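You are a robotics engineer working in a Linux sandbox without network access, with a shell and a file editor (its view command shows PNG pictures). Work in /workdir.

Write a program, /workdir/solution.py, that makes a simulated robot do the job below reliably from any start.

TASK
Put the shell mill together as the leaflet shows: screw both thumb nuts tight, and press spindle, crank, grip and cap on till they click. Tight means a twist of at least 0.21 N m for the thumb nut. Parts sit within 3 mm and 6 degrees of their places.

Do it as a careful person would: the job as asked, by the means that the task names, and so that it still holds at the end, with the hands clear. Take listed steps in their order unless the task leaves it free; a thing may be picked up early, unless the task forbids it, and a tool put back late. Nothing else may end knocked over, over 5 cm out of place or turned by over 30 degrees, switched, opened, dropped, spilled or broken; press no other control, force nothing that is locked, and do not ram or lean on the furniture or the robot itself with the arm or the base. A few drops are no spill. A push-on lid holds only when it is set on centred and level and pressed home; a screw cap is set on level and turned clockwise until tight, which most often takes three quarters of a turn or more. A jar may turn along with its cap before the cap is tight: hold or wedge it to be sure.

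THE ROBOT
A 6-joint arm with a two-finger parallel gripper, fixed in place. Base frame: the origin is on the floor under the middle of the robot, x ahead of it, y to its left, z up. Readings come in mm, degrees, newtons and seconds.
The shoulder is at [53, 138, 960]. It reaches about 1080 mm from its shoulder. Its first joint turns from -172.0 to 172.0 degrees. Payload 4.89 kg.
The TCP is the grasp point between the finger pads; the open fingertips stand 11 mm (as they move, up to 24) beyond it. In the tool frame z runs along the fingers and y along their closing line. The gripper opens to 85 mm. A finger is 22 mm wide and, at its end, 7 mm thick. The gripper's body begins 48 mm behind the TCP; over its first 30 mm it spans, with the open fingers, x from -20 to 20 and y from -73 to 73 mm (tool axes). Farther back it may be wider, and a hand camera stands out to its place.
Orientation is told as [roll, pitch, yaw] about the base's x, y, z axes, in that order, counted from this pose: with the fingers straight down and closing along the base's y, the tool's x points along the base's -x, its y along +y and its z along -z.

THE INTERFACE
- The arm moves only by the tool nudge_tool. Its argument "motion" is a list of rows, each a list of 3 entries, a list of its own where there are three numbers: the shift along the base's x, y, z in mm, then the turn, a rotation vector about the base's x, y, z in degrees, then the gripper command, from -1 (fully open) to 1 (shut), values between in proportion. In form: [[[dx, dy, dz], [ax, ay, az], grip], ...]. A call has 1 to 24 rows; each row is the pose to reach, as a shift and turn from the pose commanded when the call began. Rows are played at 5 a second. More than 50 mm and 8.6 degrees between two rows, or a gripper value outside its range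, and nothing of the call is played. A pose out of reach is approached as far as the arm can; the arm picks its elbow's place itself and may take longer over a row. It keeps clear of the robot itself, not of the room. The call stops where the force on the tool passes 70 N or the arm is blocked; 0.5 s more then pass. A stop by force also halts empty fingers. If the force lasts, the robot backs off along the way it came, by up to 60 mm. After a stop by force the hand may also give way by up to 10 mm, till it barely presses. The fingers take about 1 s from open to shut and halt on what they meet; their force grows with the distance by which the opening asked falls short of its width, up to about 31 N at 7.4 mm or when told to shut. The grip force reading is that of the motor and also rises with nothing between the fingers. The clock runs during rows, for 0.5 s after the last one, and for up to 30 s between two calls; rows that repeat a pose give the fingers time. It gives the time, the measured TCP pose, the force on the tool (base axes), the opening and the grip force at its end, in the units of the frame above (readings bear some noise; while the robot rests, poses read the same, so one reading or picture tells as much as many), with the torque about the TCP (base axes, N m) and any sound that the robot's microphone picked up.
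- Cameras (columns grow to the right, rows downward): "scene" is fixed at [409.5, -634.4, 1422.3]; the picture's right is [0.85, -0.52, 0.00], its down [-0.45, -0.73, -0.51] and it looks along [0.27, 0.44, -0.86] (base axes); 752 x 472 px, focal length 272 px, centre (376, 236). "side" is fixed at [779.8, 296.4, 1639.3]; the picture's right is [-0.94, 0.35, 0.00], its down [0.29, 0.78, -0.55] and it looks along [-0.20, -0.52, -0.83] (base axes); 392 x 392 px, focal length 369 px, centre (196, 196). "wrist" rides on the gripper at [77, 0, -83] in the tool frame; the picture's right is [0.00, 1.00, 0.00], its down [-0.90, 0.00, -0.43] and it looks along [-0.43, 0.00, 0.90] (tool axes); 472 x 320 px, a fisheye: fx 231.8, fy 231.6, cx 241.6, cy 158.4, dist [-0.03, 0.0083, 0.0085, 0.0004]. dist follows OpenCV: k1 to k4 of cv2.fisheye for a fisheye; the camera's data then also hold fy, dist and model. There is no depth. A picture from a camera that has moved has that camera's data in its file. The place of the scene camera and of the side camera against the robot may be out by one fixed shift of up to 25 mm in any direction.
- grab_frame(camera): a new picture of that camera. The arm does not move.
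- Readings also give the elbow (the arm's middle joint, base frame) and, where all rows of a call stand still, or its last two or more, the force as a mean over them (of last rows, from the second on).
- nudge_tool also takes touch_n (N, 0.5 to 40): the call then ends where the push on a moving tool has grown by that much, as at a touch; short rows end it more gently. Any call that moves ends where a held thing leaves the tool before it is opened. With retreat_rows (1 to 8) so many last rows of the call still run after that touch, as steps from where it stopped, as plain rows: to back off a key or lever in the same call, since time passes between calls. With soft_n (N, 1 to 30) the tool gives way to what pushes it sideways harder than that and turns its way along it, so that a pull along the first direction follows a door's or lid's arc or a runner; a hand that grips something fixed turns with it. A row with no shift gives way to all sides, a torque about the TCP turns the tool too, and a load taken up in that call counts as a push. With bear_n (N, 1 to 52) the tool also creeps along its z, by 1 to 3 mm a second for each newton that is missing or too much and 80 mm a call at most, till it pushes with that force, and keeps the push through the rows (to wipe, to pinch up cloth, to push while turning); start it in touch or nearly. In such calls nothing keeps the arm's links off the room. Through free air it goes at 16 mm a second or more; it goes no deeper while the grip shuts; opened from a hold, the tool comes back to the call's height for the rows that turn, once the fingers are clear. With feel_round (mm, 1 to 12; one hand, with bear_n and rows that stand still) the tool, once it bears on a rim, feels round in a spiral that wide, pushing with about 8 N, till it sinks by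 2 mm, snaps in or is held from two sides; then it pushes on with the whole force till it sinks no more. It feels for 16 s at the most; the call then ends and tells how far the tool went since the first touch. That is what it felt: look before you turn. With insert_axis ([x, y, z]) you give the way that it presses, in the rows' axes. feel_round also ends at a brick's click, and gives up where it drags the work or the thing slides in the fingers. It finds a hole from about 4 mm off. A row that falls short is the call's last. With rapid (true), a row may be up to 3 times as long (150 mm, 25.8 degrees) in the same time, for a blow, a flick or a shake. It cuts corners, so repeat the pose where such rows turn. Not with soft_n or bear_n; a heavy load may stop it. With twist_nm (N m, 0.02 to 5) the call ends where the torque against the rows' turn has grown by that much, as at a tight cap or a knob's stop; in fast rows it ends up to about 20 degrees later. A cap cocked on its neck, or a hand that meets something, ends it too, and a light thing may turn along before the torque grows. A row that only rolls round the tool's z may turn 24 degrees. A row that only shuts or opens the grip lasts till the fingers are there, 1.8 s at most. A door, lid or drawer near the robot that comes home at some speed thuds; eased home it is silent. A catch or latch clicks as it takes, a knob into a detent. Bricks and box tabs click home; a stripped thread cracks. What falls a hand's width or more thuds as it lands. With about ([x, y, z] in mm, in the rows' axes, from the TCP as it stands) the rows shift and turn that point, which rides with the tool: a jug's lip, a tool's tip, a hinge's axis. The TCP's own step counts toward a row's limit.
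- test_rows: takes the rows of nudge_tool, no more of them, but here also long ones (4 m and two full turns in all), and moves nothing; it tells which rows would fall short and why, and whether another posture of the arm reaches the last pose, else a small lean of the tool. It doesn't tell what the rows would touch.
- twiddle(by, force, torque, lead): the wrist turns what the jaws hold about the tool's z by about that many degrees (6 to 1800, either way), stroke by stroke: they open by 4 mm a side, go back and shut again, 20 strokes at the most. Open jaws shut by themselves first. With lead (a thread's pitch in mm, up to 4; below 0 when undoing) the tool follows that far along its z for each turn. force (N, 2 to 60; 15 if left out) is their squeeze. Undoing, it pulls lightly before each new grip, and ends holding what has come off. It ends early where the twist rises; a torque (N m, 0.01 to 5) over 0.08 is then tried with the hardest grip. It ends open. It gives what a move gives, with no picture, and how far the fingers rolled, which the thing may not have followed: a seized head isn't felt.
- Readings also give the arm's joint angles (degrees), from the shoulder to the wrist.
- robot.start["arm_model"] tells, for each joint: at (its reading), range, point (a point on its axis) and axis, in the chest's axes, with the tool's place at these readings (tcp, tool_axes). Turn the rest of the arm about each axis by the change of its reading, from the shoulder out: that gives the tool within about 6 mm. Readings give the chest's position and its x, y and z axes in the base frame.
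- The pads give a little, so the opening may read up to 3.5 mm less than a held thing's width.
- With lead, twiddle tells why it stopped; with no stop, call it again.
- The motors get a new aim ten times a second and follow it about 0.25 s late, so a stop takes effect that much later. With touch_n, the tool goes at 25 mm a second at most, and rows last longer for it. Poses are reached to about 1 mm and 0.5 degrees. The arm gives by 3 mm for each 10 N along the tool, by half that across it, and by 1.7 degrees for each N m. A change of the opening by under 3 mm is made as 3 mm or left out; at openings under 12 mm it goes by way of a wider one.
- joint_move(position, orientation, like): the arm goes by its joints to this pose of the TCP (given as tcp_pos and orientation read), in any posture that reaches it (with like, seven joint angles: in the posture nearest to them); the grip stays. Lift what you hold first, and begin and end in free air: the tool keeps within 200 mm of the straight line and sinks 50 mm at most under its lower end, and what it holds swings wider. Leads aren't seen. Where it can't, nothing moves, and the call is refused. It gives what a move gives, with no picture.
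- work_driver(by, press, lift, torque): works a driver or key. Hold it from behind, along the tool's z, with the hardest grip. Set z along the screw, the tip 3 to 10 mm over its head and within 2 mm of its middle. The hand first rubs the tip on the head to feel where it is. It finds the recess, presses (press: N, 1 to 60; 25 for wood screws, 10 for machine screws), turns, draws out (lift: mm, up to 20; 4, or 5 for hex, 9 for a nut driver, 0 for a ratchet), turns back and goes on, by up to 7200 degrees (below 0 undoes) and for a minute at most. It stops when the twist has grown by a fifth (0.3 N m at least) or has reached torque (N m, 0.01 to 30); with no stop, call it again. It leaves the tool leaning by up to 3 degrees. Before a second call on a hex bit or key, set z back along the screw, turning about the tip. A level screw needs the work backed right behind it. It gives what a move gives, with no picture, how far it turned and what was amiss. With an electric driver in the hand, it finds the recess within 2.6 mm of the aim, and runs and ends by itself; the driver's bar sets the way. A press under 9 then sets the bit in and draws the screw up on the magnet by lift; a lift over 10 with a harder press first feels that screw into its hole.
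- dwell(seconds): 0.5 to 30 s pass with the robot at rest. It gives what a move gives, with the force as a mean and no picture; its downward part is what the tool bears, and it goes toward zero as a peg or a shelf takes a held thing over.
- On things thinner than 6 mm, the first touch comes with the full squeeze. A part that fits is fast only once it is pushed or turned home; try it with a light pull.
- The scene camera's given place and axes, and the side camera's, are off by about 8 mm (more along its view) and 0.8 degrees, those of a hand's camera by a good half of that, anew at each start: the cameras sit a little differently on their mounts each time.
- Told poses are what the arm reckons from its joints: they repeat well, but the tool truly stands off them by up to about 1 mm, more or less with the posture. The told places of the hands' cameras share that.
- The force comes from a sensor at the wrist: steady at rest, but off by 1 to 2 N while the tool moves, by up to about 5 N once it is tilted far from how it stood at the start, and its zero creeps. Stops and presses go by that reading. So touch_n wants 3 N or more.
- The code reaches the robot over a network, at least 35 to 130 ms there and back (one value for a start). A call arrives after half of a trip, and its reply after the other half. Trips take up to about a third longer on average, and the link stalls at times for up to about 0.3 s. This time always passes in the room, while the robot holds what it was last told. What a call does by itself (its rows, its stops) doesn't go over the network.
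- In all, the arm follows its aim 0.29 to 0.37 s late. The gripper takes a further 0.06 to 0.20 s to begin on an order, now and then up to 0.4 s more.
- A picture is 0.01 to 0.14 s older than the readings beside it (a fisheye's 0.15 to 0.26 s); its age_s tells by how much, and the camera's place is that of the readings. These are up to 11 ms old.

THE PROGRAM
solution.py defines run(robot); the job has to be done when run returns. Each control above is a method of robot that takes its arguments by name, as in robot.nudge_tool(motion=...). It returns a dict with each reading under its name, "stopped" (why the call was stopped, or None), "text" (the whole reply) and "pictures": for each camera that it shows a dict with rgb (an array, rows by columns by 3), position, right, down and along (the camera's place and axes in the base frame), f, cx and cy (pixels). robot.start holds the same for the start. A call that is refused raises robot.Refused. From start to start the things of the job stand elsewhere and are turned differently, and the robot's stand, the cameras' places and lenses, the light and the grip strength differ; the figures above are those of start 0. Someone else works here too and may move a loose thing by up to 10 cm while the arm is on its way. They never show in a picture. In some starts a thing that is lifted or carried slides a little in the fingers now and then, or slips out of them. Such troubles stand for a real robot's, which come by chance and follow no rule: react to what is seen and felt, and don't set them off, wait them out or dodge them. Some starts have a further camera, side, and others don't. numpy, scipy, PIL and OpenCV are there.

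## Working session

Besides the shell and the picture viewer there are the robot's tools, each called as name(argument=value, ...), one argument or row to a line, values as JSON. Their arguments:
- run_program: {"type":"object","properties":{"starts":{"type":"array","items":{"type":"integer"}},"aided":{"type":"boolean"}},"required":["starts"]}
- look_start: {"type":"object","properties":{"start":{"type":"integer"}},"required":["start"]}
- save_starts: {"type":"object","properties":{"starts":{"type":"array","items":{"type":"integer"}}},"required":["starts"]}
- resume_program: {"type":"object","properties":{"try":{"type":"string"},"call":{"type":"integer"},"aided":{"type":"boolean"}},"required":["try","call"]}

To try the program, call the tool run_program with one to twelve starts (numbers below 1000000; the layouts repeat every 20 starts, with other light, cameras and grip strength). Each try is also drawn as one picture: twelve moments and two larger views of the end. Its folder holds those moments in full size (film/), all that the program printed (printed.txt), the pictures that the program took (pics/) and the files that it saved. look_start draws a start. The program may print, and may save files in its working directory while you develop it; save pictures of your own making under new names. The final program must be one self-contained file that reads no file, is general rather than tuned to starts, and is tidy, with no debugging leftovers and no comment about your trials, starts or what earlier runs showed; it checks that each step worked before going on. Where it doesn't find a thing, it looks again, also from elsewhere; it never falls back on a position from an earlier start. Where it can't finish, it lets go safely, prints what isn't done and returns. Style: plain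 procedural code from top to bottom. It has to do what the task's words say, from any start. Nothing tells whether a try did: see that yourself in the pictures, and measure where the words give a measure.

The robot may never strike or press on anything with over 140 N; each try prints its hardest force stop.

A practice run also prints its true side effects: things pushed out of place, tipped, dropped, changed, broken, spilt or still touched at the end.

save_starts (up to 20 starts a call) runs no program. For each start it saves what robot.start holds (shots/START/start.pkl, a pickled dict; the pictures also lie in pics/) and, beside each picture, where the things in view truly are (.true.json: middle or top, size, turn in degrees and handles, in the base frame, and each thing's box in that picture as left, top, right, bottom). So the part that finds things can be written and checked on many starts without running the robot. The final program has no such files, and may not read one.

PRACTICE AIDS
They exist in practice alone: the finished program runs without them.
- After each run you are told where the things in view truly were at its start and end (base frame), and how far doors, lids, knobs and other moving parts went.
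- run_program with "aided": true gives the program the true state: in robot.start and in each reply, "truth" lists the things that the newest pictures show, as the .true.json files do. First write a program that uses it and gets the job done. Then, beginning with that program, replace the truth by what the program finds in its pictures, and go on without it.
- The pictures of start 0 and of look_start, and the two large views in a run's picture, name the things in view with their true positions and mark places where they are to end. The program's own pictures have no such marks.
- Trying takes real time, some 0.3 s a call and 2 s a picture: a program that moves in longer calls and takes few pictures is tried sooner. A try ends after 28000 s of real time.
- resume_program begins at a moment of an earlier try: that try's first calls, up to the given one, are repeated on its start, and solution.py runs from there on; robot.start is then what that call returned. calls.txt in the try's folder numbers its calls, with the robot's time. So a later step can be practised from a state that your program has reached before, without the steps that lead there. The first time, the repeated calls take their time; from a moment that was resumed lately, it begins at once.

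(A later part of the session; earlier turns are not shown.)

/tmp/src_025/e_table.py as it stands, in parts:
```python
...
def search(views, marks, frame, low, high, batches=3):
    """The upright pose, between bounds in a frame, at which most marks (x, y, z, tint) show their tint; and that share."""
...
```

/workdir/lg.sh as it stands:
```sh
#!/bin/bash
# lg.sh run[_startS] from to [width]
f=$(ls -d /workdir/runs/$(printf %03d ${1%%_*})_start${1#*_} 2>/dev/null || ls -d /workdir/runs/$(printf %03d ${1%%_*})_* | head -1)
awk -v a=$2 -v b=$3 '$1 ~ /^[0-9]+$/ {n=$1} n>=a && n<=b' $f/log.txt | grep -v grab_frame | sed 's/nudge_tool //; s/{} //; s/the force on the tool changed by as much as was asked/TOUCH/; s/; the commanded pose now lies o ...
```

```bash
cd /workdir && ./lg.sh 25_51 125 190 170 | grep -v '^[0-9]* [0-9]* t .* 84\.[0-9] 0\.[01] $' | sed 's/T \[[^]]*\]//' | head -110
```

```text
125 3 t 321.5 p [-138. 40.6 132.2] F [-0.1 0.8 0.3]  w 10.0 36.0 
 # in hand spindle [ 1.4 -0.2 0.6] [-0.1 2.4 0. ] 0.5 TRUTH-off [-0.8 -0.5 0.1] tilt 0
127 8 t 324.1 p [-137.9 40.3 172.5] F [ 0.1 0.5 -1.5]  w 10.0 35.7 
128 16 t 328.1 p [ 1.5 0.5 223. ] F [-0.3 -0.1 -1. ]  w 10.0 35.8 
 # in hand spindle [ 2.5 -0. 1.3] [ 0.4 3.4 -0. ] 0.52 TRUTH-off [-0.2 -0.8 -8.6] tilt 0
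 # slid 1.3 1.1 0.5 0.52
 # mill [ 1.7 -0.2 0. ] ax [ 0. -0.] tilt 0.0 yaw 0.0 0.73
130 7 {'touch_n': 6} t 330.6 p [ 1.7 -0.3 211.4] F [-0.7 0.1 -0.9]  w 10.0 35.4 
131 10 {'touch_n': 5} t 332.5 p [ 1.9 -0.3 207.3] F [0. 0.1 0.6]  w 10.0 34.9 stopped in row 7: TOUCH
 # sink True 11.1 [ 0.27 -0.21 1.51]
132 7 {'touch_n': 5} t 333.9 p [ 1.9 -0.3 207.3] F [0. 0.3 0.2]  w 10.0 35.9 stopped in row 4: TOUCH
 # sink True 11.1 [ 0.27 -0.07 1.11]
 # probe [ 1.07 -1.06 0. ]
133 3 t 335.3 p [ 1.5 1. 209.4] F [-0.1 -0.8 -1.2]  w 10.0 35.6 
134 6 {'touch_n': 5} t 336.8 p [ 1.7 0.8 207.4] F [ 0.1 -0.1 0.4]  w 10.0 35.2 stopped in row 4: TOUCH
 # probe [1.45 0.4 0. ]
135 3 t 338.2 p [ 0.8 1.1 209.6] F [ 0.8 -0.4 -0.7]  w 10.0 36.1 
136 6 {'touch_n': 5} t 339.6 p [ 0.9 0.7 207.3] F [0.5 0.2 0.2]  w 10.0 36.0 stopped in row 4: TOUCH
 # probe [0.38 1.45 0. ]
137 3 t 341.0 p [ 0.1 -1.1 210. ] F [ 1.3 1.1 -0.3]  w 10.0 35.2 
138 6 {'touch_n': 5} t 342.8 p [ 0.6 -0.7 207.4] F [0.5 0.8 0.4]  w 10.0 35.5 stopped in row 6: TOUCH
 # probe [-1.07 1.06 0. ]
139 3 t 344.2 p [ 1.3 -1.3 209.5] F [-0.1 0.5 -1.9]  w 10.0 35.5 
140 6 {'touch_n': 5} t 345.7 p [ 1.4 -1.3 207.5] F [0.2 0.6 0.1]  w 10.0 35.7 stopped in row 4: TOUCH
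 # probe [-1.45 -0.4 0. ]
141 3 t 347.1 p [ 3.5 -1.6 209.5] F [-1.4 0.9 -1.2]  w 10.0 35.1 
142 6 {'touch_n': 5} t 348.8 p [ 3. -1.1 207.4] F [-0.6 0.5 -0.1]  w 10.0 35.8 stopped in row 5: TOUCH
 # probe [-0.38 -1.45 0. ]
143 3 t 350.2 p [ 3.5 -0.3 209.9] F [-1.2 -0.6 -1.8]  w 10.0 35.9 
144 6 {'touch_n': 5} t 351.9 p [ 3.4 -0.3 207.4] F [-0.4 0.4 0.2]  w 10.0 36.4 stopped in row 5: TOUCH
 # probe [ 2.13 -2.11 0. ]
145 3 t 353.3 p [ 2.4 2.8 209.7] F [-0.3 -1.3 -2. ]  w 10.0 36.0 
146 6 {'touch_n': 5} t 354.9 p [ 2.4 2.7 207.6] F [-0. -0.4 0.5]  w 10.0 35.6 stopped in row 5: TOUCH
 # probe [3. 0.02 0. ]
147 3 t 356.3 p [ 0.4 2.4 209.8] F [ 1.2 0.6 -1. ]  w 10.0 36.0 
148 6 {'touch_n': 5} t 358.1 p [ -0.2 2.3 207.4] F [0.2 0.6 0.5]  w 10.0 35.9 stopped in row 6: TOUCH
 # probe [2.11 2.13 0. ]
149 3 t 359.4 p [ -0.6 -0. 209.9] F [ 2.2 0.9 -0.2]  w 10.0 35.7 
150 6 {'touch_n': 5} t 361.1 p [ -0.1 0.1 207.8] F [0.8 0.6 0.5]  w 10.0 36.0 stopped in row 5: TOUCH
 # probe [-0.02 3. 0. ]
151 3 t 362.5 p [ -0.2 -2. 209.5] F [ 1.4 1.3 -1.7]  w 10.0 35.1 
152 6 {'touch_n': 5} t 364.0 p [ -0.4 -2.4 207.8] F [ 1.3 0.7 -0.3]  w 10.0 36.1 stopped in row 4: TOUCH
 # probe [-2.13 2.11 0. ]
153 3 t 365.4 p [ 1.3 -3.6 209.8] F [ 0.5 1.2 -0.8]  w 10.0 35.9 
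154 6 {'touch_n': 5} t 367.2 p [ 1.3 -3. 207.9] F [0.5 0.6 0.2]  w 10.0 35.8 stopped in row 6: TOUCH
 # probe [-3. -0.02 0. ]
155 3 t 368.5 p [ 3.5 -2.8 209.5] F [-1.3 -0.3 -0.9]  w 10.0 35.7 
156 6 {'touch_n': 5} t 370.2 p [ 4. -2.5 207.9] F [-1.2 0.2 0.3]  w 10.0 35.7 stopped in row 5: TOUCH
 # probe [-2.11 -2.13 0. ]
157 3 t 371.6 p [ 4.4 -0.9 209.8] F [-1.8 -0.8 -2. ]  w 10.0 36.5 
158 6 {'touch_n': 5} t 373.2 p [ 4.6 -0.7 208.2] F [-0.9 0.4 -0.2]  w 10.0 35.9 stopped in row 5: TOUCH
 # probe [ 0.02 -3. 0. ]
159 3 t 374.6 p [ 3.6 2.1 209.3] F [-2.8 -1. -1.2]  w 10.0 35.4 
160 6 {'touch_n': 5} t 376.2 p [ 3.5 2.4 208. ] F [-1.8 -0.1 0.8]  w 10.0 35.6 stopped in row 5: TOUCH
161 4 {'touch_n': 12} t 377.8 p [ 4.3 2.1 223. ] F [-0.4 0.6 -1.2]  w 10.0 35.6 
 # TROUBLE Trouble('the spindle does not go on')
162 3 t 379.2 p [ 4.3 2.1 222.9] F [-0.4 0.7 -1.3]  w 10.0 35.3 
 # set down spindle [-175. -35. 0.] ax [-0. -0.] tilt 0.0 yaw 90.0 hand tilt 0
163 15 t 382.9 p [-161.9 -33.1 177.7] F [-0.1 0.1 -0.3]  w 0.0 26.3 heard: thud | stopped in row 12: the held thing left the tool; the commanded pos
 # TROUBLE Trouble('stopped in row 12: the held thing left the tool; the commanded pose is now the measured one')
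164 3 t 384.3 p [-161.8 -33.2 177.6] F [ 0.1 0.6 -0.1]  w 0.0 25.8 
 # mill [ 1.5 -0.3 0. ] ax [ 0. -0.] tilt 0.0 yaw 0.0 0.63
 # found hopper [216.3 17. -0.3] ax [-0.2 0.2] tilt 0.3 yaw 2.4 94
 # found bar [176.7 -65.8 0.8] ax [-0.5 0.1] tilt 0.5 yaw 0.1 118
 # found crank [ 117.2 -136.9 0.3] ax [-2. 11.8] tilt 11.9 yaw 0.8 49
 # found nut [291.1 -3.7 0.1] ax [-5.4 4.9] tilt 7.3 yaw -4.3 27
 # found nut [327. -77.3 0.4] ax [-5.6 -2.8] tilt 6.3 yaw -10.0 22
 # found spindle [-126.2 -19.5 4.6] ax [-56.1 33.9] tilt 89.3 yaw 59.4 53
 # found grip [ 318.4 -196. 9.9] ax [45.6 42. ] tilt 78.2 yaw 12.7 28
 # found spacer [ 180.8 -175.2 0.8] ax [-0.2 0.3] tilt 0.4 yaw -5.3 27
 # found cap [-361.8 58.4 -11.4] ax [-1.1 0.9] tilt 1.4 yaw 6.6 20
 # found ring [-282.5 49. -0.6] ax [0.4 1.1] tilt 1.2 yaw 0.4 51
 # found cone [-159.1 -99.5 -0.7] ax [0.2 0.8] tilt 0.8 yaw 2.1 37
 # found spring [-172. -165.7 -1.7] ax [ -9. -10.3] tilt 13.8 yaw 7.6 9
 # examine spindle [-126.2 -19.2 6.2] ax [-56.1 33.9] tilt 90.1 yaw 55.9 [0.76 0.75] gap 0.9 TRUTH-off [-1.1 -0.4 -0.9] tilt 90 
 # take spindle [ 0. 0. 120.] 210 80 hand tilt 12 26 18.2
183 24 t 449.1 p [-222.3 52.9 79.2] F [-0.3 0.8 -0.6]  w 26.8 0.0 
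184 7 t 451.3 p [-232. 60. 72.7] F [-0.1 0.1 -0.5]  w 26.8 0.1 
 # still there 0.71 [ 1.1 0.22 -0.23]
186 8 {'touch_n': 8} t 453.9 p [-228.3 53.6 36.6] F [-0.1 -0.1 0.1]  w 26.8 0.0 
187 4 {'touch_n': 6} t 455.4 p [-227.7 52.1 28.9] F [-0.5 0.2 0.2]  w 26.8 0.1 
188 3 t 457.4 p [-227.7 52.1 29. ] F [-0.1 0.4 0.1]  w 9.6 36.1 
 # in hand spindle [0.5 0.3 0.2] [-0.2 -0.5 -0.3] 0.74 TRUTH-off [-1.2 -0.4 -0.9] tilt 90
190 8 t 460.0 p [-227.8 51.9 68.4] F [ 0. 0.1 -1.2]  w 9.6 36.3 
 # set down spindle [-223.1 -96.8 0.9] ax [ 0. -15.] tilt 15.0 yaw -120.9 hand tilt 65
```

```bash
cd /workdir && cat > t_slides.py <<'E'
import sys,re,glob,numpy as np
for d in sorted(sum([glob.glob(f'runs/{int(r):03d}_*') for r in sys.argv[1:]],[])):
    L=open(d+'/log.txt').read().split('\n'); n=0; first=None
    for i,l in enumerate(L):
        w=l.split()
        if w and w[0].isdigit(): n=int(w[0])
        if '# in hand' in l and 'TRUTH' in l:
            v=[np.array(x.split(),float) for x in re.findall(r'\[(.*?)\]',l)]; t=int(w[-1]); sh=float(re.search(r'\] ([\d.]+) TRUTH',l)[1])
            if '# slid' in L[i+1]:
                dv=v[2]-first[2]
                if np.linalg.norm(dv)>2.5 or np.linalg.norm(v[2])>3 or (4<t<175): print(d[5:],n,w[3],'true move',dv.round(1),'off',v[2],'tilt',t,'| seen',(v[0]-first[0]).round(1),(v[1]-first[1]).round(0),first[3],sh)
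            else: first=v+[sh]
E
python3 t_slides.py 21 22 25 | sed 's/  */ /g; s/_start/_/'
```

```text
021_1 194 hopper true move [-0.3 -2.7 0.5] off [ 0.8 -1.7 4. ] tilt 5 | seen [ 0.1 -0.2 0. ] [-0. -0. 0.] 0.88 0.88
021_12 158 hopper true move [ 2.3 -0.7 -0.3] off [2.6 0.9 1.8] tilt 4 | seen [-0.3 0.4 0.3] [0. 0. 0.] 0.89 0.83
021_7 156 hopper true move [ 0.1 -3.3 -0.7] off [ 3.3 -1. 1.9] tilt 4 | seen [-0.4 -0.5 0.5] [-1. -0. 0.] 0.89 0.86
022_1 173 hopper true move [-0.6 -3.4 -0.7] off [ 1.3 -1.3 2.8] tilt 4 | seen [ 0.2 -0.1 0.1] [-0. 0. -0.] 0.88 0.89
022_13 44 drawer true move [-0.2 0.1 -7. ] off [ 1. -1.1 -7.5] tilt 1 | seen [-0.1 0.8 7.1] [-1. 0. 0.] 0.64 0.67
022_13 179 hopper true move [ 3.2 -1.3 -2.7] off [ 4.6 0.5 -3.2] tilt 4 | seen [-0.6 -0.3 3.1] [-7. -5. -1.] 0.86 0.51
022_17 174 hopper true move [ 2.5 -2.9 0.5] off [2.3 0.8 0.2] tilt 1 | seen [-0.7 0.5 1.1] [ 1. -0. -0.] 0.93 0.84
022_18 162 hopper true move [ 1.6 -3.1 -0.9] off [ 3.1 -1.1 0.3] tilt 1 | seen [-0.3 0.2 0.8] [1. 0. 0.] 0.91 0.82
022_7 156 hopper true move [ 1.6 -4.7 -0.3] off [ 5.1 -1.3 2.1] tilt 4 | seen [-0.3 -0.4 0.4] [-0. -0. 0.] 0.88 0.86
025_40 177 hopper true move [ 1.6 -2.4 0.5] off [ 1.9 -0.2 0.2] tilt 1 | seen [-0.5 0.3 0.4] [ 1. 0. -0.] 0.91 0.8
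025_43 176 hopper true move [ 1.5 -2.9 -0.7] off [ 3.8 -0.5 -0.4] tilt 1 | seen [-0.7 -0.3 0.9] [ 2. -0. 0.] 0.9 0.82
025_44 209 hopper true move [ 2.8 -3.5 -0.9] off [ 3.7 -0.4 -0.4] tilt 1 | seen [-0.6 -0.2 0.7] [ 2. -0. -0.] 0.91 0.8
025_45 190 hopper true move [ 0.9 -2.5 -0.7] off [ 3.7 -1. -1.1] tilt 1 | seen [-0.6 -0.3 1. ] [1. 0. 0.] 0.82 0.79
025_46 59 drawer true move [-0.2 0.1 -4.2] off [-1.3 0.1 -4.7] tilt 1 | seen [-0.4 -0.1 4.3] [-1. -0. -0.] 0.68 0.65
025_46 174 hopper true move [ 2.8 -1.3 -0.1] off [2.3 2.2 1.4] tilt 3 | seen [-0.1 0.2 0.2] [ 0. 0. -0.] 0.92 0.82
025_48 174 hopper true move [ 0.7 -2.3 0.2] off [ 3.8 0.1 -0.1] tilt 0 | seen [-0.5 0.3 0.4] [0. 0. 0.] 0.9 0.83
025_49 160 hopper true move [ 0. -3.9 0.7] off [ 3.5 -1.7 3.4] tilt 5 | seen [ 0.1 -0.5 0.3] [ 0. -0. -0.] 0.94 0.9
025_50 177 hopper true move [ 0.6 -1.7 0.1] off [3.1 0.3 1.8] tilt 4 | seen [ 0.1 0.1 -0.1] [ 0. 0. -0.] 0.82 0.87
025_51 129 spindle true move [ 0.6 -0.3 -8.7] off [-0.2 -0.8 -8.6] tilt 0 | seen [1.1 0.2 0.7] [ 0. 1. -0.] 0.5 0.52
025_51 469 hopper true move [ 0.4 -2.3 -1.1] off [ 2.3 -0.3 -0.1] tilt 1 | seen [ 2.9 0.1 -3.6] [-4. -2. -0.] 0.8 0.52
025_51 503 hopper true move [ 4.4 -1.6 0.4] off [2.3 0.4 2.5] tilt 3 | seen [-0.2 0.1 0.1] [-0. 0. -0.] 0.82 0.81
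025_55 172 hopper true move [ 1.5 -2. -0.1] off [ 3.1 1.2 -0.2] tilt 1 | seen [-0.4 0.2 0.2] [0. 0. 0.] 0.87 0.78
025_56 180 hopper true move [ 2.8 -1.3 -0.2] off [2.5 2.3 1.5] tilt 4 | seen [-0.1 0. 0. ] [ 0. 0. -0.] 0.91 0.8
```

```bash
cd /workdir && f(){ ./lg.sh $1 $2 $3 150 | sed 's/T \[[^]]*\]//; s/{.touch_n.: \([0-9]*\)}/T\1/' | grep -E '#|stopped' | grep -v '# probe' | grep -v '# still' | head -${4:-24}; echo; }; f 25_43 318 341 16; f 25_49 236 251 16;  f 25_49 300 333 22; f 25_50 310 324 14
```

```text
 # in hand spacer [-1.6 -0. 2.7] [-0.6 1.4 0.2] 0.73 TRUTH-off [ 1.5 -0.6 0.3] tilt 90
 # in hand spacer [ 0.3 0.1 -1.2] [-1.2 0.9 0.3] 0.92 TRUTH-off [-0.4 -0.9 0. ] tilt 177
 # slid 4.3 0.8 0.73 0.92
 # mill [1.4 0.9 0. ] ax [-0. 0.] tilt 0.0 yaw -0.3 0.66
327 10 T5 t 1311.6 p [ 1. -13.1 235.4] F [1.3 1.7 0. ]  w 18.7 31.8 stopped in row 4: TOUCH
 # sink True 48.8 [-0.13 0.16 1.06]
329 6 T5 t 1314.7 p [ 1.5 -11.7 235.4] F [0.9 1.8 0.1]  w 18.7 31.8 stopped in row 5: TOUCH
331 6 T5 t 1317.8 p [ -0.6 -11.9 235.7] F [ 1.7 2.1 -0.1]  w 18.7 31.9 stopped in row 5: TOUCH
333 6 T5 t 1320.8 p [ -0.4 -14.1 235.5] F [1.7 2.1 0.5]  w 18.7 31.4 stopped in row 5: TOUCH
335 6 T5 t 1324.1 p [ 1. -15.9 232.9] F [ 1.8 1. -0.4]  w 18.7 31.8 stopped in row 6: TOUCH
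336 9 T5 t 1325.8 p [ 1.3 -16.2 229.2] F [ 0.8 -0.3 -1.8]  w 18.7 32.0 stopped in row 5: TOUCH
 # sink True 42.5 [-0.55 -1.82 -0.74]
 # sink False 37.8 [ 0.25 -1.04 0.39]
 # sink False 7.8 [0.1 0.58 0.3 ]
340 9 T5 t 1334.0 p [ 1.1 -16.8 188.4] F [1.7 1.8 0. ]  w 18.7 31.1 stopped in row 8: TOUCH
 # sink True 1.8 [0.29 0.3 1.06]

 # in hand nut [-0.5 0.1 0.1] [-0.5 1.3 0. ] 0.83 TRUTH-off [ 0.9 0. -0.3] tilt 0
 # slid 1.8 0.3 0.79 0.83
 # mill [-0.7 0.4 0. ] ax [-0. -0.] tilt 0.0 yaw 0.0 0.71
238 10 T5 t 650.3 p [ 51.4 0.9 203.3] F [-0.4 -0.3 -0.1]  w 27.2 38.4 stopped in row 7: TOUCH
 # sink True 15.0 [-0.04 -0.57 0.5 ]
239 6 T5 t 651.5 p [ 51.4 0.8 203.2] F [-0.6 -0.4 0.1]  w 27.2 38.8 stopped in row 3: TOUCH
 # sink True 14.9 [-0.25 -0.64 0.7 ]
241 6 T5 t 654.4 p [ 51.6 2.2 204.1] F [-0.6 -1. -0.8]  w 27.2 38.5 stopped in row 5: TOUCH
243 6 T5 t 657.4 p [ 50.9 1.3 203.3] F [ 0.4 -0.5 -0.5]  w 27.2 39.0 stopped in row 6: TOUCH
245 6 T5 t 660.3 p [ 50.8 0.8 203. ] F [ 0.5 0.4 -0.1]  w 27.2 38.9 stopped in row 5: TOUCH
 # sink False 9.4 [ 1.12 0.26 -0.21]
249 5 T5 t 666.5 p [ 51.5 -0.4 194.2] F [ 0.1 0.4 -0.5]  w 27.2 39.2 stopped in row 5: TOUCH
 # sink True 5.9 [1.34 1.92 0.69]
 # sink False 5.8 [ 0.33 -0.47 0.11]
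 # on right nut 5.8

 # in hand spacer [-1. -0.3 1.6] [ 0.8 -0.3 -0.2] 0.49 TRUTH-off [1.4 0.1 0.3] tilt 90
 # in hand spacer [ 0.4 -0.2 -1.1] [ 1.2 2.8 -0.3] 0.75 TRUTH-off [ 0.7 -0.1 -0.7] tilt 177
 # slid 3.1 3.1 0.49 0.75
 # mill [-0.4 0.5 0. ] ax [-0. -0.] tilt 0.0 yaw -0.6 0.71
307 10 T5 t 1094.5 p [ -0.6 -16.8 235.2] F [0.2 0.2 0.7]  w 18.9 39.6 stopped in row 4: TOUCH
 # sink True 48.6 [-0.43 -0.46 0.76]
309 6 T5 t 1097.5 p [ -0.6 -15.9 235.4] F [ 0.8 -0.2 1.3]  w 18.9 38.5 stopped in row 5: TOUCH
311 6 T5 t 1100.4 p [ -1.6 -15.5 235.2] F [0.8 0.1 1.3]  w 18.9 38.3 stopped in row 5: TOUCH
313 6 T5 t 1103.3 p [ -1.9 -17.2 235.2] F [0.6 0.5 0.6]  w 18.9 39.3 stopped in row 5: TOUCH
315 6 T5 t 1106.4 p [ -0.8 -19.2 233.3] F [ 0.8 -0.5 0.6]  w 18.9 39.2 stopped in row 6: TOUCH
317 6 T5 t 1109.5 p [ 0. -17.3 235.1] F [ 0.9 -0.4 1.6]  w 18.9 38.8 stopped in row 6: TOUCH
319 6 T5 t 1112.4 p [ 0.2 -16. 235.2] F [ 0.5 -0.4 1.1]  w 18.9 39.1 stopped in row 5: TOUCH
321 6 T5 t 1115.3 p [ 0.1 -13.9 235.2] F [ 0.3 -0.4 1.1]  w 18.9 39.2 stopped in row 5: TOUCH
323 6 T5 t 1118.2 p [ -3.5 -15.3 235.3] F [0.6 0.4 0.8]  w 18.9 38.5 stopped in row 5: TOUCH
325 6 T5 t 1121.2 p [ -3.3 -16.2 234.9] F [ 0.4 -0.6 1.2]  w 18.9 39.4 stopped in row 5: TOUCH
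327 6 T5 t 1124.3 p [ -2.5 -18.7 234.3] F [0.1 0.6 0.9]  w 18.4 39.1 stopped in row 6: TOUCH
 # sink False 37.1 [0.06 0.02 0.25]
 # sink False 6.5 [-0.1 -0.74 0.98]
332 9 T5 t 1134.6 p [ -0.8 -20.3 187.9] F [ 0.4 -0.1 0.9]  w 18.4 38.2 stopped in row 8: TOUCH
 # sink True 1.4 [-0.22 -0.81 0.96]
333 5 T5 t 1136.0 p [ -0.8 -20.4 187.8] F [ 0.6 -0.1 1.5]  w 18.4 39.1 stopped in row 4: TOUCH
 # sink True 1.4 [-0.08 -0.81 1.56]

 # in hand spacer [-0.2 0.2 -0.2] [ 0.7 4.4 -0.2] 0.86 TRUTH-off [-0.9 -0.6 -0.9] tilt 175
 # slid 1.8 1.9 0.58 0.86
 # mill [ 1.5 -0.1 0. ] ax [0. 0.] tilt 0.0 yaw -0.0 0.78
 # sink False 36.7 [ 0.62 -0.04 0.39]
313 10 T5 t 1044.0 p [ 1.5 -16.3 210.6] F [ 0.3 -2.5 -5.8]  w 18.9 44.2 stopped in row 6: TOUCH
 # sink True 22.8 [ 0.63 -1.18 -4.38]
314 13 T5 t 1045.2 p [ 1.5 -16.3 210.9] F [-0.1 -2.9 -3.4]  w 18.9 44.0 stopped in row 3: TOUCH
 # sink True 23.1 [ 0.27 -1.54 -1.98]
317 6 T5 t 1049.4 p [ 1.8 -16.4 210.7] F [-0.3 -2.8 -3. ]  w 18.9 43.9 stopped in row 5: TOUCH
320 6 T5 t 1054.2 p [ 1.1 -16.2 201.7] F [ 0.8 -5.4 -4.1]  w 18.9 43.8 stopped in row 4: TOUCH
 # sink True 13.8 [ 1.11 -4.08 -2.68]
 # sink False 8.1 [-0.06 -0.02 0.72]
323 9 T5 t 1059.7 p [ 1.2 -16.6 189.4] F [-0.5 -0.8 -0.6]  w 18.9 43.6 stopped in row 8: TOUCH
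 # sink True 1.6 [-0.15 0.59 0.82]
```

```bash
cd /workdir && f(){ ./lg.sh $1 $2 $3 150 | sed 's/T \[[^]]*\]//; s/{.touch_n.: \([0-9]*\)}/T\1/' | grep -E '#|stopped' | grep -v '# probe' | grep -v '# still' | head -${4:-24}; echo; }; f 25_40 368 411 16; f 25_40 413 445 20; f 25_46 332 358 18;  f 25_50 350 376 18
```

```text
 # examine grip [295.3 -73.9 11.2] ax [-71.3 16.2] tilt 81.0 yaw -157.9 [0.94 0.86] gap 0.4 TRUTH-off [-1.2 -0.7 -0.7] tilt 80 
 # take grip [ 0. 0. 29.] 165 48 hand tilt 34 45.6 8.6
 # in hand grip [ 0.3 -0.1 -1.4] [-0. 0. -0.] 0.73 TRUTH-off [-1.2 -0.8 -0.7] tilt 80
 # in hand grip [-0.3 -0.1 -1.8] [-0.3 -5.3 -0. ] 0.72 TRUTH-off [-0.7 -1. -0.4] tilt 1
 # slid 0.7 5.4 0.73 0.72
 # mill [-0.2 -3.3 0. ] ax [-0. 0.] tilt 0.0 yaw -1.1 0.66
381 10 T5 t 1306.7 p [ 92.2 13.2 249.5] F [-1.7 0.4 1.9]  w 30.0 31.6 stopped in row 4: TOUCH
 # sink True 19.9 [-0.8 -0.56 0.53]
382 10 T5 t 1307.9 p [ 92.3 13.1 249.5] F [-1.8 0.5 1.9]  w 30.0 31.5 stopped in row 3: TOUCH
 # sink True 19.9 [-0.87 -0.49 0.53]
384 6 T5 t 1310.9 p [ 92. 14.8 249.3] F [-1.3 0.8 2.2]  w 30.0 31.7 stopped in row 5: TOUCH
386 6 T5 t 1313.9 p [ 91.9 13.8 249.3] F [-1.1 0.3 0.6]  w 30.0 32.0 stopped in row 5: TOUCH
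388 6 T5 t 1316.8 p [ 90.1 13.1 249.4] F [-0.7 0.6 1.6]  w 30.0 31.8 stopped in row 5: TOUCH
390 6 T5 t 1319.8 p [ 92.5 11.2 249.3] F [-0.6 0.6 1.6]  w 30.0 31.5 stopped in row 5: TOUCH
392 6 T5 t 1322.8 p [ 93.5 12.9 249.3] F [-0.4 -0.1 1. ]  w 30.0 31.9 stopped in row 5: TOUCH
394 6 T5 t 1325.8 p [ 94.2 13.5 249.1] F [-0.9 0.4 1.2]  w 30.0 32.2 stopped in row 5: TOUCH

415 10 {'touch_n': 3.5} t 1360.5 p [213.2 14.5 34.9] F [0. 0.4 1.4]  w 30.0 31.7 stopped in row 7: TOUCH
 # examine grip [208.3 -3.5 0.1] ax [-0. -0.] tilt 0.0 yaw -97.3 [0.84 0.79] gap 0.1 TRUTH-off [-1.4 -0.9 -0.4] tilt 0 
 # take grip [ 0. 0. 29.] 165 0 hand tilt 0 45.6 0.0
 # in hand grip [ 0.8 -0.1 -1.3] [-0.1 -0.8 -0. ] 0.87 TRUTH-off [-1.3 -1. -0.4] tilt 0
 # in hand grip [ 1. -0.1 -1.5] [-0.3 -1.2 -0. ] 0.82 TRUTH-off [-1.1 -0.5 -0.3] tilt 1
 # slid 0.2 0.5 0.87 0.82
 # mill [ 1. -0.6 0. ] ax [-0. 0.] tilt 0.0 yaw 0.1 0.73
 # sink False 8.8 [-0.35 0.31 -0.65]
433 9 T5 t 1395.2 p [ 93. -0.1 238.9] F [ 0.4 -0.7 0.3]  w 29.5 31.8 stopped in row 8: TOUCH
 # sink True 2.6 [-0.41 0.1 0.59]
434 5 T5 t 1396.6 p [ 93.2 -0.1 238.9] F [ 0.6 -0.7 0.2]  w 29.5 31.5 stopped in row 4: TOUCH
 # sink True 2.6 [-0.27 0.1 0.49]
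 # on grip 2.6
 # mill [ 1.2 -0.5 0. ] ax [-0. 0.] tilt 0.0 yaw 0.0 0.73
440 8 T5 t 1406.1 p [ 93.1 0.1 260.7] F [ 0.1 -0.7 0.4]  w 0.0 25.8 stopped in row 6: TOUCH
 # pressed grip -0.5248044266897978 1
 # mill [ 0.9 -0.4 0. ] ax [-0. 0.] tilt 0.0 yaw 0.0 0.8
 # check grip 0.84 3.0 0.4 TRUTH-off [-1.3 -1.5 0.7] tilt 0 
 # DONE grip 

 # examine crank [ 237.7 -128.4 -0. ] ax [ 0. -0.] tilt 0.0 yaw 90.7 [0.83 0.74] gap -0.0 TRUTH-off [-0.7 0.5 -0.4] tilt 0 
 # take crank [28. 0. 9.] 0 0 hand tilt 0 30 0.5
 # in hand crank [-0.5 0.2 -0.6] [ 0.1 -0.2 -0.1] 0.73 TRUTH-off [-0.6 0.5 -0.4] tilt 0
 # in hand crank [-1.8 0.2 1.2] [ 1.4 -1. -0.2] 0.66 TRUTH-off [-0.9 0.7 -0.4] tilt 0
 # slid 2.2 1.5 0.73 0.66
 # mill [-0.1 0.6 0. ] ax [-0. 0.] tilt 0.0 yaw -0.1 0.84
344 10 T5 t 1203.5 p [ 26.5 0.1 229.5] F [2.2 0.1 0.6]  w 14.0 35.0 stopped in row 7: TOUCH
 # sink True 19.4 [0.74 0.17 0.13]
345 6 T5 t 1204.9 p [ 26.4 0.1 229.6] F [ 2.1 -0.4 1.2]  w 14.0 34.5 stopped in row 4: TOUCH
 # sink True 19.5 [ 0.66 -0.33 0.73]
347 6 T5 t 1207.7 p [ 25.9 1.7 231.6] F [ 1.9 -0.6 0.3]  w 14.0 34.7 stopped in row 4: TOUCH
349 6 T5 t 1210.6 p [ 25.9 0.8 230.9] F [ 3. -0.3 0.5]  w 14.0 34.4 stopped in row 4: TOUCH
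351 6 T5 t 1213.5 p [ 24.3 -0.8 232.1] F [1. 0.4 0.9]  w 14.0 34.7 stopped in row 4: TOUCH
353 6 T5 t 1216.7 p [ 27. -0.6 229.2] F [1.8 1.1 0.5]  w 14.0 35.1 stopped in row 6: TOUCH
 # sink False 14.0 [-0.2 0.21 0.15]
 # sink False 7.9 [-0.31 0.2 0.07]
 # sink False 1.1 [-0.57 -0.12 4.73]
 # on crank 1.1

 # in hand crank [-0.3 0.2 -0.7] [-0.2 -0.6 -0.1] 0.7 TRUTH-off [-0.6 -0.3 -1.1] tilt 0
 # in hand crank [-0.6 0.2 0.1] [-0.2 0.1 -0. ] 0.7 TRUTH-off [-0.9 -1.1 -0.6] tilt 0
 # slid 0.8 0.6 0.7 0.7
 # mill [0.8 0.8 0. ] ax [0. 0.] tilt 0.0 yaw -0.2 0.82
359 10 T5 t 1130.0 p [ 29. 0.3 229.2] F [ 0.8 0.1 -2.6]  w 14.1 44.1 stopped in row 7: TOUCH
 # sink True 20.5 [ 0.72 -0.4 -1.58]
360 7 T5 t 1131.5 p [ 29. 0.5 227.7] F [ 0.1 0.1 -2.5]  w 14.1 44.2 stopped in row 4: TOUCH
 # sink True 19.0 [ 0.08 -0.33 -1.48]
361 6 T5 t 1133.0 p [ 28.7 0.6 226.2] F [ 2.3 -0.8 -2.3]  w 14.1 43.4 stopped in row 4: TOUCH
 # sink True 17.4 [ 2.28 -1.25 -1.28]
364 6 T5 t 1136.8 p [ 28.9 0.6 227.9] F [ 1. -2. -2.4]  w 14.1 43.7 stopped in row 3: TOUCH
366 6 T5 t 1139.6 p [ 29.2 0.8 228.1] F [ 2.6 -3.3 -2.4]  w 14.1 43.5 stopped in row 4: TOUCH
368 6 T5 t 1142.5 p [ 28.9 0.3 227.2] F [ 3.5 -1.6 -3.7]  w 14.1 43.6 stopped in row 4: TOUCH
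370 6 T5 t 1145.6 p [ 28.7 -0.5 227.5] F [ 2.8 1.3 -3.3]  w 14.1 44.1 stopped in row 5: TOUCH
372 6 T5 t 1148.7 p [ 29.5 -0.5 224.7] F [-0.1 1.6 -1.9]  w 14.1 43.5 stopped in row 6: TOUCH
 # sink False 14.9 [-0.12 -0.09 -0.22]
 # sink False 8.8 [ 0.43 -0.28 -0.44]
375 9 T5 t 1154.2 p [ 29.4 -0.1 211. ] F [ 0.4 0.6 -0.3]  w 14.1 43.7 stopped in row 9: TOUCH
```

```bash
cd /workdir && ls runs/025_start54/pics | grep png | tail -30 | tr '\n' ' '; ls runs/025_start54/film | tr '\n' ' '; cat mont.py | head -20
```

```text
352_wrist.png 354_wrist.png 356_wrist.png 358_wrist.png 360_wrist.png 362_wrist.png 364_wrist.png 366_wrist.png 369_wrist.png 371_wrist.png 373_wrist.png 375_wrist.png 377_wrist.png 379_wrist.png 381_wrist.png 383_wrist.png 385_wrist.png 387_wrist.png 390_wrist.png 392_wrist.png 394_wrist.png 396_wrist.png 398_wrist.png 400_wrist.png 402_wrist.png 404_wrist.png 406_wrist.png 408_wrist.png 411_wrist.png 413_wrist.png 00_0s.png 01_28s.png 02_55s.png 03_122s.png 04_159s.png 05_202s.png 06_251s.png 07_321s.png 08_428s.png 09_592s.png 10_745s.png 11_912s.png import cv2,numpy as np,sys
def mont(files,cols,crop=None,k=2,out='/workdir/v/a.png',rot=False,gamma=1.0):
    t=[]
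    for f in files:
        im=cv2.imread(f) if isinstance(f,str) else f
        if crop: im=im[crop[1]:crop[3],crop[0]:crop[2]]
        im=cv2.resize(im,None,fx=k,fy=k,interpolation=cv2.INTER_CUBIC)
        if gamma!=1: im=(255*(im/255.)**gamma).astype(np.uint8)
        if rot: im=im[::-1,::-1].copy()
        if isinstance(f,str): cv2.putText(im,f.split('/')[-1][:-4],(3,14),0,.5,(0,255,255),1)
        t.append(im)
    while len(t)%cols: t.append(t[0]*0)
    cv2.imwrite(out,np.vstack([np.hstack(t[i:i+cols]) for i in range(0,len(t),cols)]))
```

View /workdir/runs/025_start54/film.png

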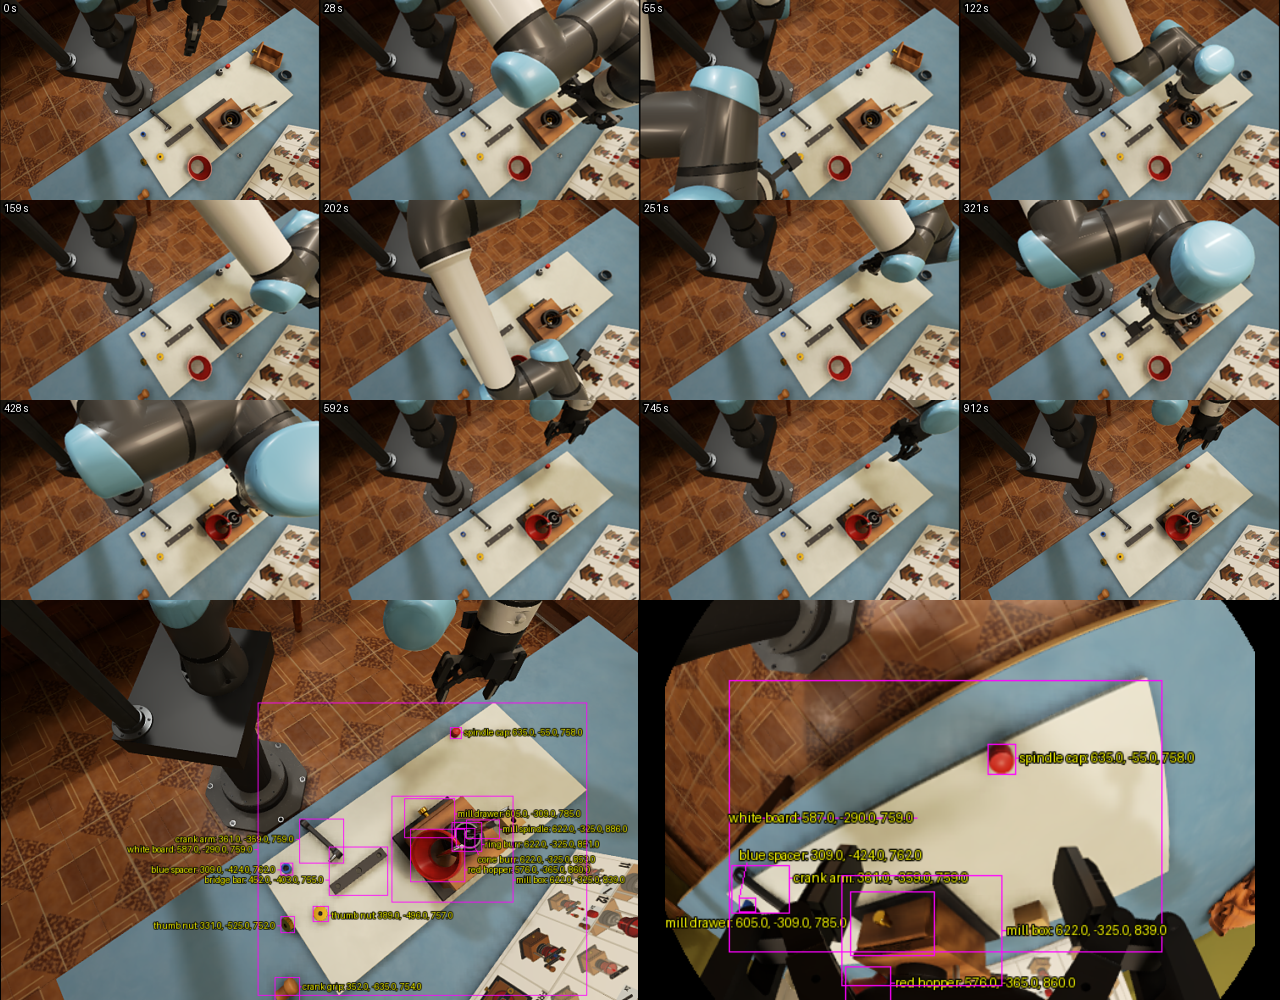

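```bash
cd /workdir && f(){ ./lg.sh $1 $2 $3 170 | sed 's/T \[[^]]*\]//; s/{.touch_n.: \([0-9]*\)}/T\1/; s/; the commanded.*//' | grep -E '#|stopped|heard' | grep -vE '# (probe|still|found|mill|KEEP)|TOUCH' | head -${4:-24}; echo; }; f 25_51 262 356 34; f 25_51 404 440 12; f 25_51 566 604 12; f 25_51 652 682 9; f 25_48 320 329 8; f 25_48 338 364 5
```

```text
 # examine spindle [-224.5 -253.4 8.3] ax [ 0.9 88. ] tilt 91.8 yaw -1.3 [0.49 0.67] gap -1.1 TRUTH-off [ 0.1 -1.7 -1. ] tilt 90 
 # take spindle [ 0. 0. 120.] 75 35 hand tilt 57 26 18.8
 # in hand spindle [-0.1 -2.2 0.5] [-2.5 -2. 0.4] 0.45 TRUTH-off [-0.5 -1.7 -1. ] tilt 90
 # set down spindle [-255. -19. 0.] ax [-0. -0.] tilt 0.0 yaw 30.0 hand tilt 35
 # examine spindle [-258.8 -17. 0. ] ax [-0.1 -1.2] tilt 1.2 yaw 29.6 [0.14 0.05] gap -0.1 TRUTH-off [ 17.7 -72.3 -65.9] tilt 90 
 # TROUBLE Lost('the spindle is not where it was seen')
 # examine spindle [-225.9 -160.3 6.4] ax [-12.1 77.9] tilt 90.4 yaw 11.7 [0.91 0.76] gap 0.3 TRUTH-off [-0.4 0.1 -0.7] tilt 90 
 # take spindle [ 0. 0. 120.] 45 45 hand tilt 45 26 15.6
 # in hand spindle [-2.7 -0.8 1.6] [ 0.2 2. -0. ] 0.63 TRUTH-off [-0.4 0.1 -0.7] tilt 90
309 8 t 802.6 p [-255.5 -26.2 67. ] F [-0.7 0.7 -0.1]  w 0.0 28.8 stopped in row 8: the held thing left the tool
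 # TROUBLE Trouble('the spindle did not come up')
 # examine spindle [-226.5 -154. 5.9] ax [-12.6 77.4] tilt 90.1 yaw -167.0 [0.82 0.8 ] gap 0.6 TRUTH-off [-0.7 -0.4 -0.6] tilt 90 
 # take spindle [ 0. 0. 120.] 345 45 hand tilt 45 26 15.6
 # in hand spindle [-2.9 -0.9 1.4] [0.4 2.2 0.3] 0.72 TRUTH-off [-0.4 -0.3 -0.7] tilt 90
 # in hand spindle [-0.3 -0.3 -0.6] [0.2 2.4 0.1] 0.63 TRUTH-off [-0.7 1.8 0.2] tilt 1
 # slid 3.4 0.4 0.72 0.63
 # sink True 12.5 [-0.13 0.49 1.18]
 # sink True 12.5 [0.22 0.13 1.38]
 # sink False 4.2 [ 0.15 -0.08 -0.06]
 # sink True 1.9 [-0.2 -0.55 5.65]
 # sink True 1.9 [-0.02 -0.59 6.45]
352 4 {'bear_n': 22, 'insert_axis': [0, 0, -1]} t 905.7 p [ 1.7 -23.4 200.4] F [-0.9 3.2 17.8]  w 9.6 35.8 heard: snap
 # on spindle -6.7

 # examine ring [-282.2 49.2 0. ] ax [-0. -0.] tilt 0.0 yaw 8.8 [0.75 0.58] gap 0.0 TRUTH-off [-0. -0.4 -0.1] tilt 0 
 # take ring [ 0. 0. 11.] 60 38 hand tilt 38 64 11.0
 # in hand ring [-0.1 -0.1 -0.3] [ 0. 0.1 -0. ] 0.56 TRUTH-off [-0.7 0.3 -0.1] tilt 0
413 15 t 1033.8 p [-119.9 31.5 199.5] F [-0.6 1.1 -0.5]  w 9.2 0.9 heard: thud | stopped in row 7: the held thing left the tool
 # TROUBLE Trouble('stopped in row 7: the held thing left the tool
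 # examine ring [-180.4 33. -0. ] ax [-0. -0.] tilt 0.0 yaw -5.5 [0.68 0.54] gap -0.0 TRUTH-off [-0.1 -0.3 -0.1] tilt 0 
 # take ring [ 0. 0. 11.] 195 38 hand tilt 38 64 9.5
 # in hand ring [ 0. -0.1 -0.4] [-0.4 -0.2 -0. ] 0.81 TRUTH-off [-0.8 0.2 -0.1] tilt 0

 # examine nut [289.3 -3. -0. ] ax [-0. -0.] tilt 0.0 yaw 1.3 [0.78 0.73] gap -0.0 TRUTH-off [ 0.2 0.1 -0.1] tilt 0 
 # take nut [0. 0. 9.4] 45 0 hand tilt 0 43.4 0.2
 # in hand nut [-1.3 -0.2 0.6] [-0.8 -0.1 -0. ] 0.61 TRUTH-off [ 0.4 -0.1 -0.1] tilt 1
575 24 t 1518.2 p [128.6 -0.9 179.3] F [-0.6 0.2 0.3]  w 0.0 28.7 heard: thud | stopped in row 14: the held thing left the tool
 # TROUBLE Trouble('stopped in row 14: the held thing left the tool
 # examine nut [152.7 -0.7 0. ] ax [-0. -0.] tilt 0.0 yaw 6.1 [0.74 0.68] gap 0.0 TRUTH-off [-0.4 -0.1 -0.1] tilt 0 
 # take nut [0. 0. 9.4] 60 0 hand tilt 0 43.4 0.2
 # in hand nut [-0.2 -0.3 -0.5] [-0.3 0.6 -0. ] 0.67 TRUTH-off [ 0. -0.3 -0.1] tilt 1
 # in hand nut [-0.6 -0.2 0.1] [-0.7 0.8 -0. ] 0.8 TRUTH-off [-1. -0.6 0.4] tilt 1
 # slid 0.8 0.4 0.67 0.8

 # examine spacer [ 179.6 -175.3 0. ] ax [-0. -0.] tilt 0.0 yaw 1.4 [0.75 0.83] gap 0.0 TRUTH-off [-0.6 -0.3 0.6] tilt 0 
 # take spacer [ 0. 0. 11.5] 60 0 hand tilt 0 36 2.1
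 # in hand spacer [-1.8 -0.1 0.5] [0.5 1.3 0. ] 0.57 TRUTH-off [-0.7 0.1 0.6] tilt 0
659 8 t 2025.0 p [ 178.9 -175.1 67.7] F [-0.9 -0.5 0.1]  w 0.0 23.2 stopped in row 8: the held thing left the tool
 # TROUBLE Trouble('the spacer did not come up')
 # examine spacer [ 178.9 -174.9 0.1] ax [-0. -0.] tilt 0.0 yaw -6.1 [0.72 0.87] gap 0.1 TRUTH-off [-0.6 -1.4 0.5] tilt 0 
 # take spacer [ 0. 0. 11.5] 75 0 hand tilt 0 36 2.1

 # examine spacer [355.5 58.8 -10. ] ax [ 0. -0.] tilt 0.0 yaw -8.0 [0.66 0.82] gap 0.0 TRUTH-off [ 0.5 -0. 0.1] tilt 0 
 # take spacer [ 0. 0. 11.5] 15 0 hand tilt 0 36 6.2
 # TROUBLE Trouble('the spacer could not be gripped')

 # examine spacer [356. 156.8 -9.8] ax [ 0. -0.] tilt 0.0 yaw 6.8 [0.77 0.78] gap 0.2 TRUTH-off [ 0.9 0.2 -0. ] tilt 0 
 # take spacer [ 0. 0. 11.5] 45 0 hand tilt 0 36 2.1
 # in hand spacer [-1.4 0.2 0.9] [0.8 1.3 0. ] 0.66 TRUTH-off [ 0.9 0.3 -0. ] tilt 0
```

```bash
cd /workdir && python3 - <<'E'
import glob,re,numpy as np
for d in sorted(glob.glob('runs/025_*')):
    P=[];n=0
    for l in open(d+'/log.txt'):
        w=l.split()
        if w and w[0].isdigit(): n=int(w[0])
        if '# mill' in l:
            v=np.array(re.search(r'\[(.*?)\]',l)[1].split(),float); P.append((n,v[0],v[1],float(w[-2]),float(w[-1])))
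    P=np.array(P); m=np.median(P,0); dev=np.hypot(P[:,1]-m[1],P[:,2]-m[2])
    print(d[-2:],'rms',np.sqrt((dev**2).mean()).round(2),'yaw sd',P[:,3].std().round(2),[(int(p[0]),round(e,1),round(p[3]-m[3],1),p[4]) for p,e in zip(P.tolist(),dev.tolist()) if e>1.4 or abs(p[3]-m[3])>.6])
E
ls runs/025_start40/pics/*wrist.png | wc -l; grep -c grab_frame runs/025_start40/log.txt; tail -3 runs/025_start40/calls.txt; grep KEEP runs/025_start40/log.txt | tail -1; cat t_prep.py | head -30
```

```text
40 rms 0.73 yaw sd 0.2 [(379, 3.6, np.float64(-1.0), 0.66)]
43 rms 0.57 yaw sd 0.15 [(55, 1.5, np.float64(0.3), 0.73)]
44 rms 0.46 yaw sd 0.14 []
45 rms 0.38 yaw sd 0.12 []
46 rms 0.48 yaw sd 0.17 []
48 rms 0.47 yaw sd 0.18 []
49 rms 0.54 yaw sd 0.23 []
50 rms 0.54 yaw sd 0.13 [(177, 1.5, np.float64(0.4), 0.83)]
51 rms 0.45 yaw sd 0.11 []
54 rms 0.39 yaw sd 0.08 []
55 rms 0.77 yaw sd 0.13 [(59, 2.2, np.float64(0.1), 0.77), (71, 1.4, np.float64(0.3), 0.71), (354, 1.5, np.float64(-0.2), 0.88)]
56 rms 0.5 yaw sd 0.16 []
116
129
470 1462.6 s nudge_tool
471 1462.7 s grab_frame
472 1465.2 s nudge_tool
   # KEEP cap sim 1462.6 real 2875 {'nudge_tool': 1259, 'grab_frame': 225, 'twiddle': 1185} cpu 94
# survey + close-ups offline -> v/world{s}.pkl (poses of all parts, fixtures)
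from data import *
W.robot=SimpleNamespace(log=open('/dev/null','w'))
for s in map(int,sys.argv[2:]):
    t0=time.time(); d=load(s); W.misses=[]; W.surveys=1
    leaflet,_=search(d.over,leaflet_marks(),W.site,(-250,170,-BOARD_THICK,-30),(250,450,-BOARD_THICK,30),8)
    W.leaflet,_=fit(LEAFLET,leaflet,d.over,(15,15,0.01,0.01,0.01,5),reaches=(8,6,4,3,2))
    map_fixtures(); new_part('mill',W.mill,'mill').seat=np.eye(4)
    n=len(d.survey)//2
    find_parts([kind_of(x) for x in ['holder',*PLACES]], d.survey[:n])
    out=[]
    for t in d.things:
        k=NAMES[t['name']]; vs=[v for v in d.close if v.kind==k and v.centre==t['centre']]
        ps=[p for p in W.parts if p.kind==k]
        if not ps: out.append(k+' MISSING'); continue
        p=min(ps,key=lambda p:norm(apply(p.pose,SHAPES[k].middle)-t['centre']))
        e0=norm(apply(p.pose,SHAPES[k].middle)-t['centre'])
        if e0>12: out.append(f'{k} survey off {e0:.0f}')
        if len(vs)<2 or k=='spindle': continue
        mid=apply(inv(W.site)@p.pose,SKINS[k].mean(0)) if e0<25 else apply(inv(W.site),t['centre'])
        pose=locate(k,[p.pose]+lies(k,mid,heading((inv(W.site)@p.pose)[:3,0])),vs)[1]
        p.pose=settle(k,pose,vs); e=norm(apply(p.pose,SHAPES[k].middle)-t['centre'])
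        if e>2.5: out.append(f'{k} close off {e:.1f}')
    print(s,len(d.survey),f'{time.time()-t0:.0f}s',out,flush=True)
    pickle.dump({k:v for k,v in vars(W).items() if k!='robot'},open(f'v/world{s}.pkl','wb'))
```

```bash
cd /workdir && for s in 40 43 44 48 56 50; do echo "== $s"; grep -E 'twiddle|# screwed' runs/025_start$s/log.txt | grep -v KEEP | python3 -c "
import sys,re
o=[]
for l in sys.stdin:
    if 'screwed' in l: o.append('<'+l.split()[2][0]+' '+' '.join(re.findall(r', ([\d.]+)\], (\d+),',l)[-1])+'>')
    else: o.append('%s:%s/%s%s@%s'%(re.search(r'torque.: ([\d.]+)',l)[1],re.search(r'rolled: (-?\d+)',l)[1],re.search(r'strokes: (\d+)',l)[1],'S' if 'rose' in l else 'H' if 'hard' in l else '',re.search(r' t (\d+)',l)[1]))
print(' '.join(o))"; done; grep -h '# pressed' runs/025_*/log.txt | awk '{s[$3]=s[$3]" "sprintf("%.1f",$4)} END {for (k in s) print k, s[k]}'
```

```text
== 40
0.27:950/6@560 0.27:900/6@625 0.27:100/2@647 <l 154.7 0> 0.27:1140/7@765 0.27:900/6@830 0.27:182/4S@866 <r 154.7 1> 0.44:166/4S@915 <l 154.7 0> 0.44:540/9@1005 0.38:8/2S@1018 <r 154.7 0> 0.44:16/2S@1046 <l 154.7 0> 0.44:540/7@1114 0.38:8/2S@1136 <r 154.7 0>
== 43
0.27:960/6@589 0.27:900/6@657 0.27:90/2@680 <l 155.3 0> 0.27:1150/7@837 0.27:900/6@904 0.27:191/4S@940 <r 155.3 1> 0.44:540/6@1013 0.38:0/2S@1027 <l 155.3 0> 0.44:540/5@1082 0.38:7/2S@1096 <r 155.3 0> 0.44:263/4S@1145 <l 155.3 0> 0.44:540/5@1202 0.38:281/8S@1273 <r 155.3 0>
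== 44
0.27:950/6@636 0.27:900/6@704 0.27:100/2@728 <l 155.5 0> 0.27:1140/7@845 0.27:900/6@913 0.27:181/4S@949 <r 155.5 1> 0.44:128/3H@991 <l 155.5 0> 0.44:0/2S@1018 <r 155.5 0> 0.44:0/2S@1045 <l 155.5 0> 0.44:0/2S@1073 <r 155.5 0>
== 48
0.27:970/6@566 0.27:900/6@632 0.27:80/2@655 <l 154.8 0> 0.27:1160/7@771 0.27:900/6@838 0.27:127/3S@864 <r 154.8 1> 0.44:334/6S@927 <l 154.8 0> 0.44:540/4@971 0.38:52/2S@987 <r 154.8 0> 0.44:540/6@1056 0.38:137/5S@1094 <l 154.8 0> 0.44:540/7@1162 0.38:448/6@1225 0.38:92/3@1242 <r 154.8 0> 0.44:486/6@1317 0.44:54/2@1335 0.38:0/2S@1357 <l 154.8 0> 0.44:441/6S@1421 <r 154.8 0> 0.44:334/6S@1485 <l 154.8 0> 0.44:540/7@1553 0.38:321/8S@1617 <r 154.8 0>
== 56
0.27:970/6@563 0.27:900/6@628 0.27:80/2@650 <l 154.7 0> 0.27:1160/7@769 0.27:900/6@834 0.27:181/4S@870 <r 154.7 1> 0.44:157/4S@918 <l 154.7 0> 0.44:300/4S@958 <r 154.7 0> 0.44:540/6@1026 0.38:8/2S@1039 <l 154.7 0> 0.44:540/6@1098 0.38:540/9@1207 <r 154.7 0> 0.44:97/4S@1255 <l 154.7 0> 0.44:478/7S@1317 <r 154.7 0> 0.44:7/2S@1341 <l 154.7 0> 0.44:299/4S@1385 <r 154.7 0>
== 50
0.27:970/6@574 0.27:900/6@642 0.27:80/2@664 <l 154.0 0> 0.27:1160/7@787 0.27:900/6@854 0.27:129/3S@881 <r 154.0 1> 0.44:129/3S@919 <l 154.0 0> 0.44:19/2S@947 <r 154.0 0> 0.44:0/2S@973 <l 154.0 0> 0.44:20/2S@1002 <r 154.0 0>
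cap  1.4 0.4 0.3 0.4 1.7 1.8 0.5 1.6 0.6 0.4 0.3
crank  0.4 0.5 0.6 0.3 0.5 0.7 0.7 0.3 0.9 0.5 0.7
grip  -0.5 -0.2 -0.3 -0.4 -0.1 -0.3 -0.2 -0.4 0.0 -0.1 -0.6
```

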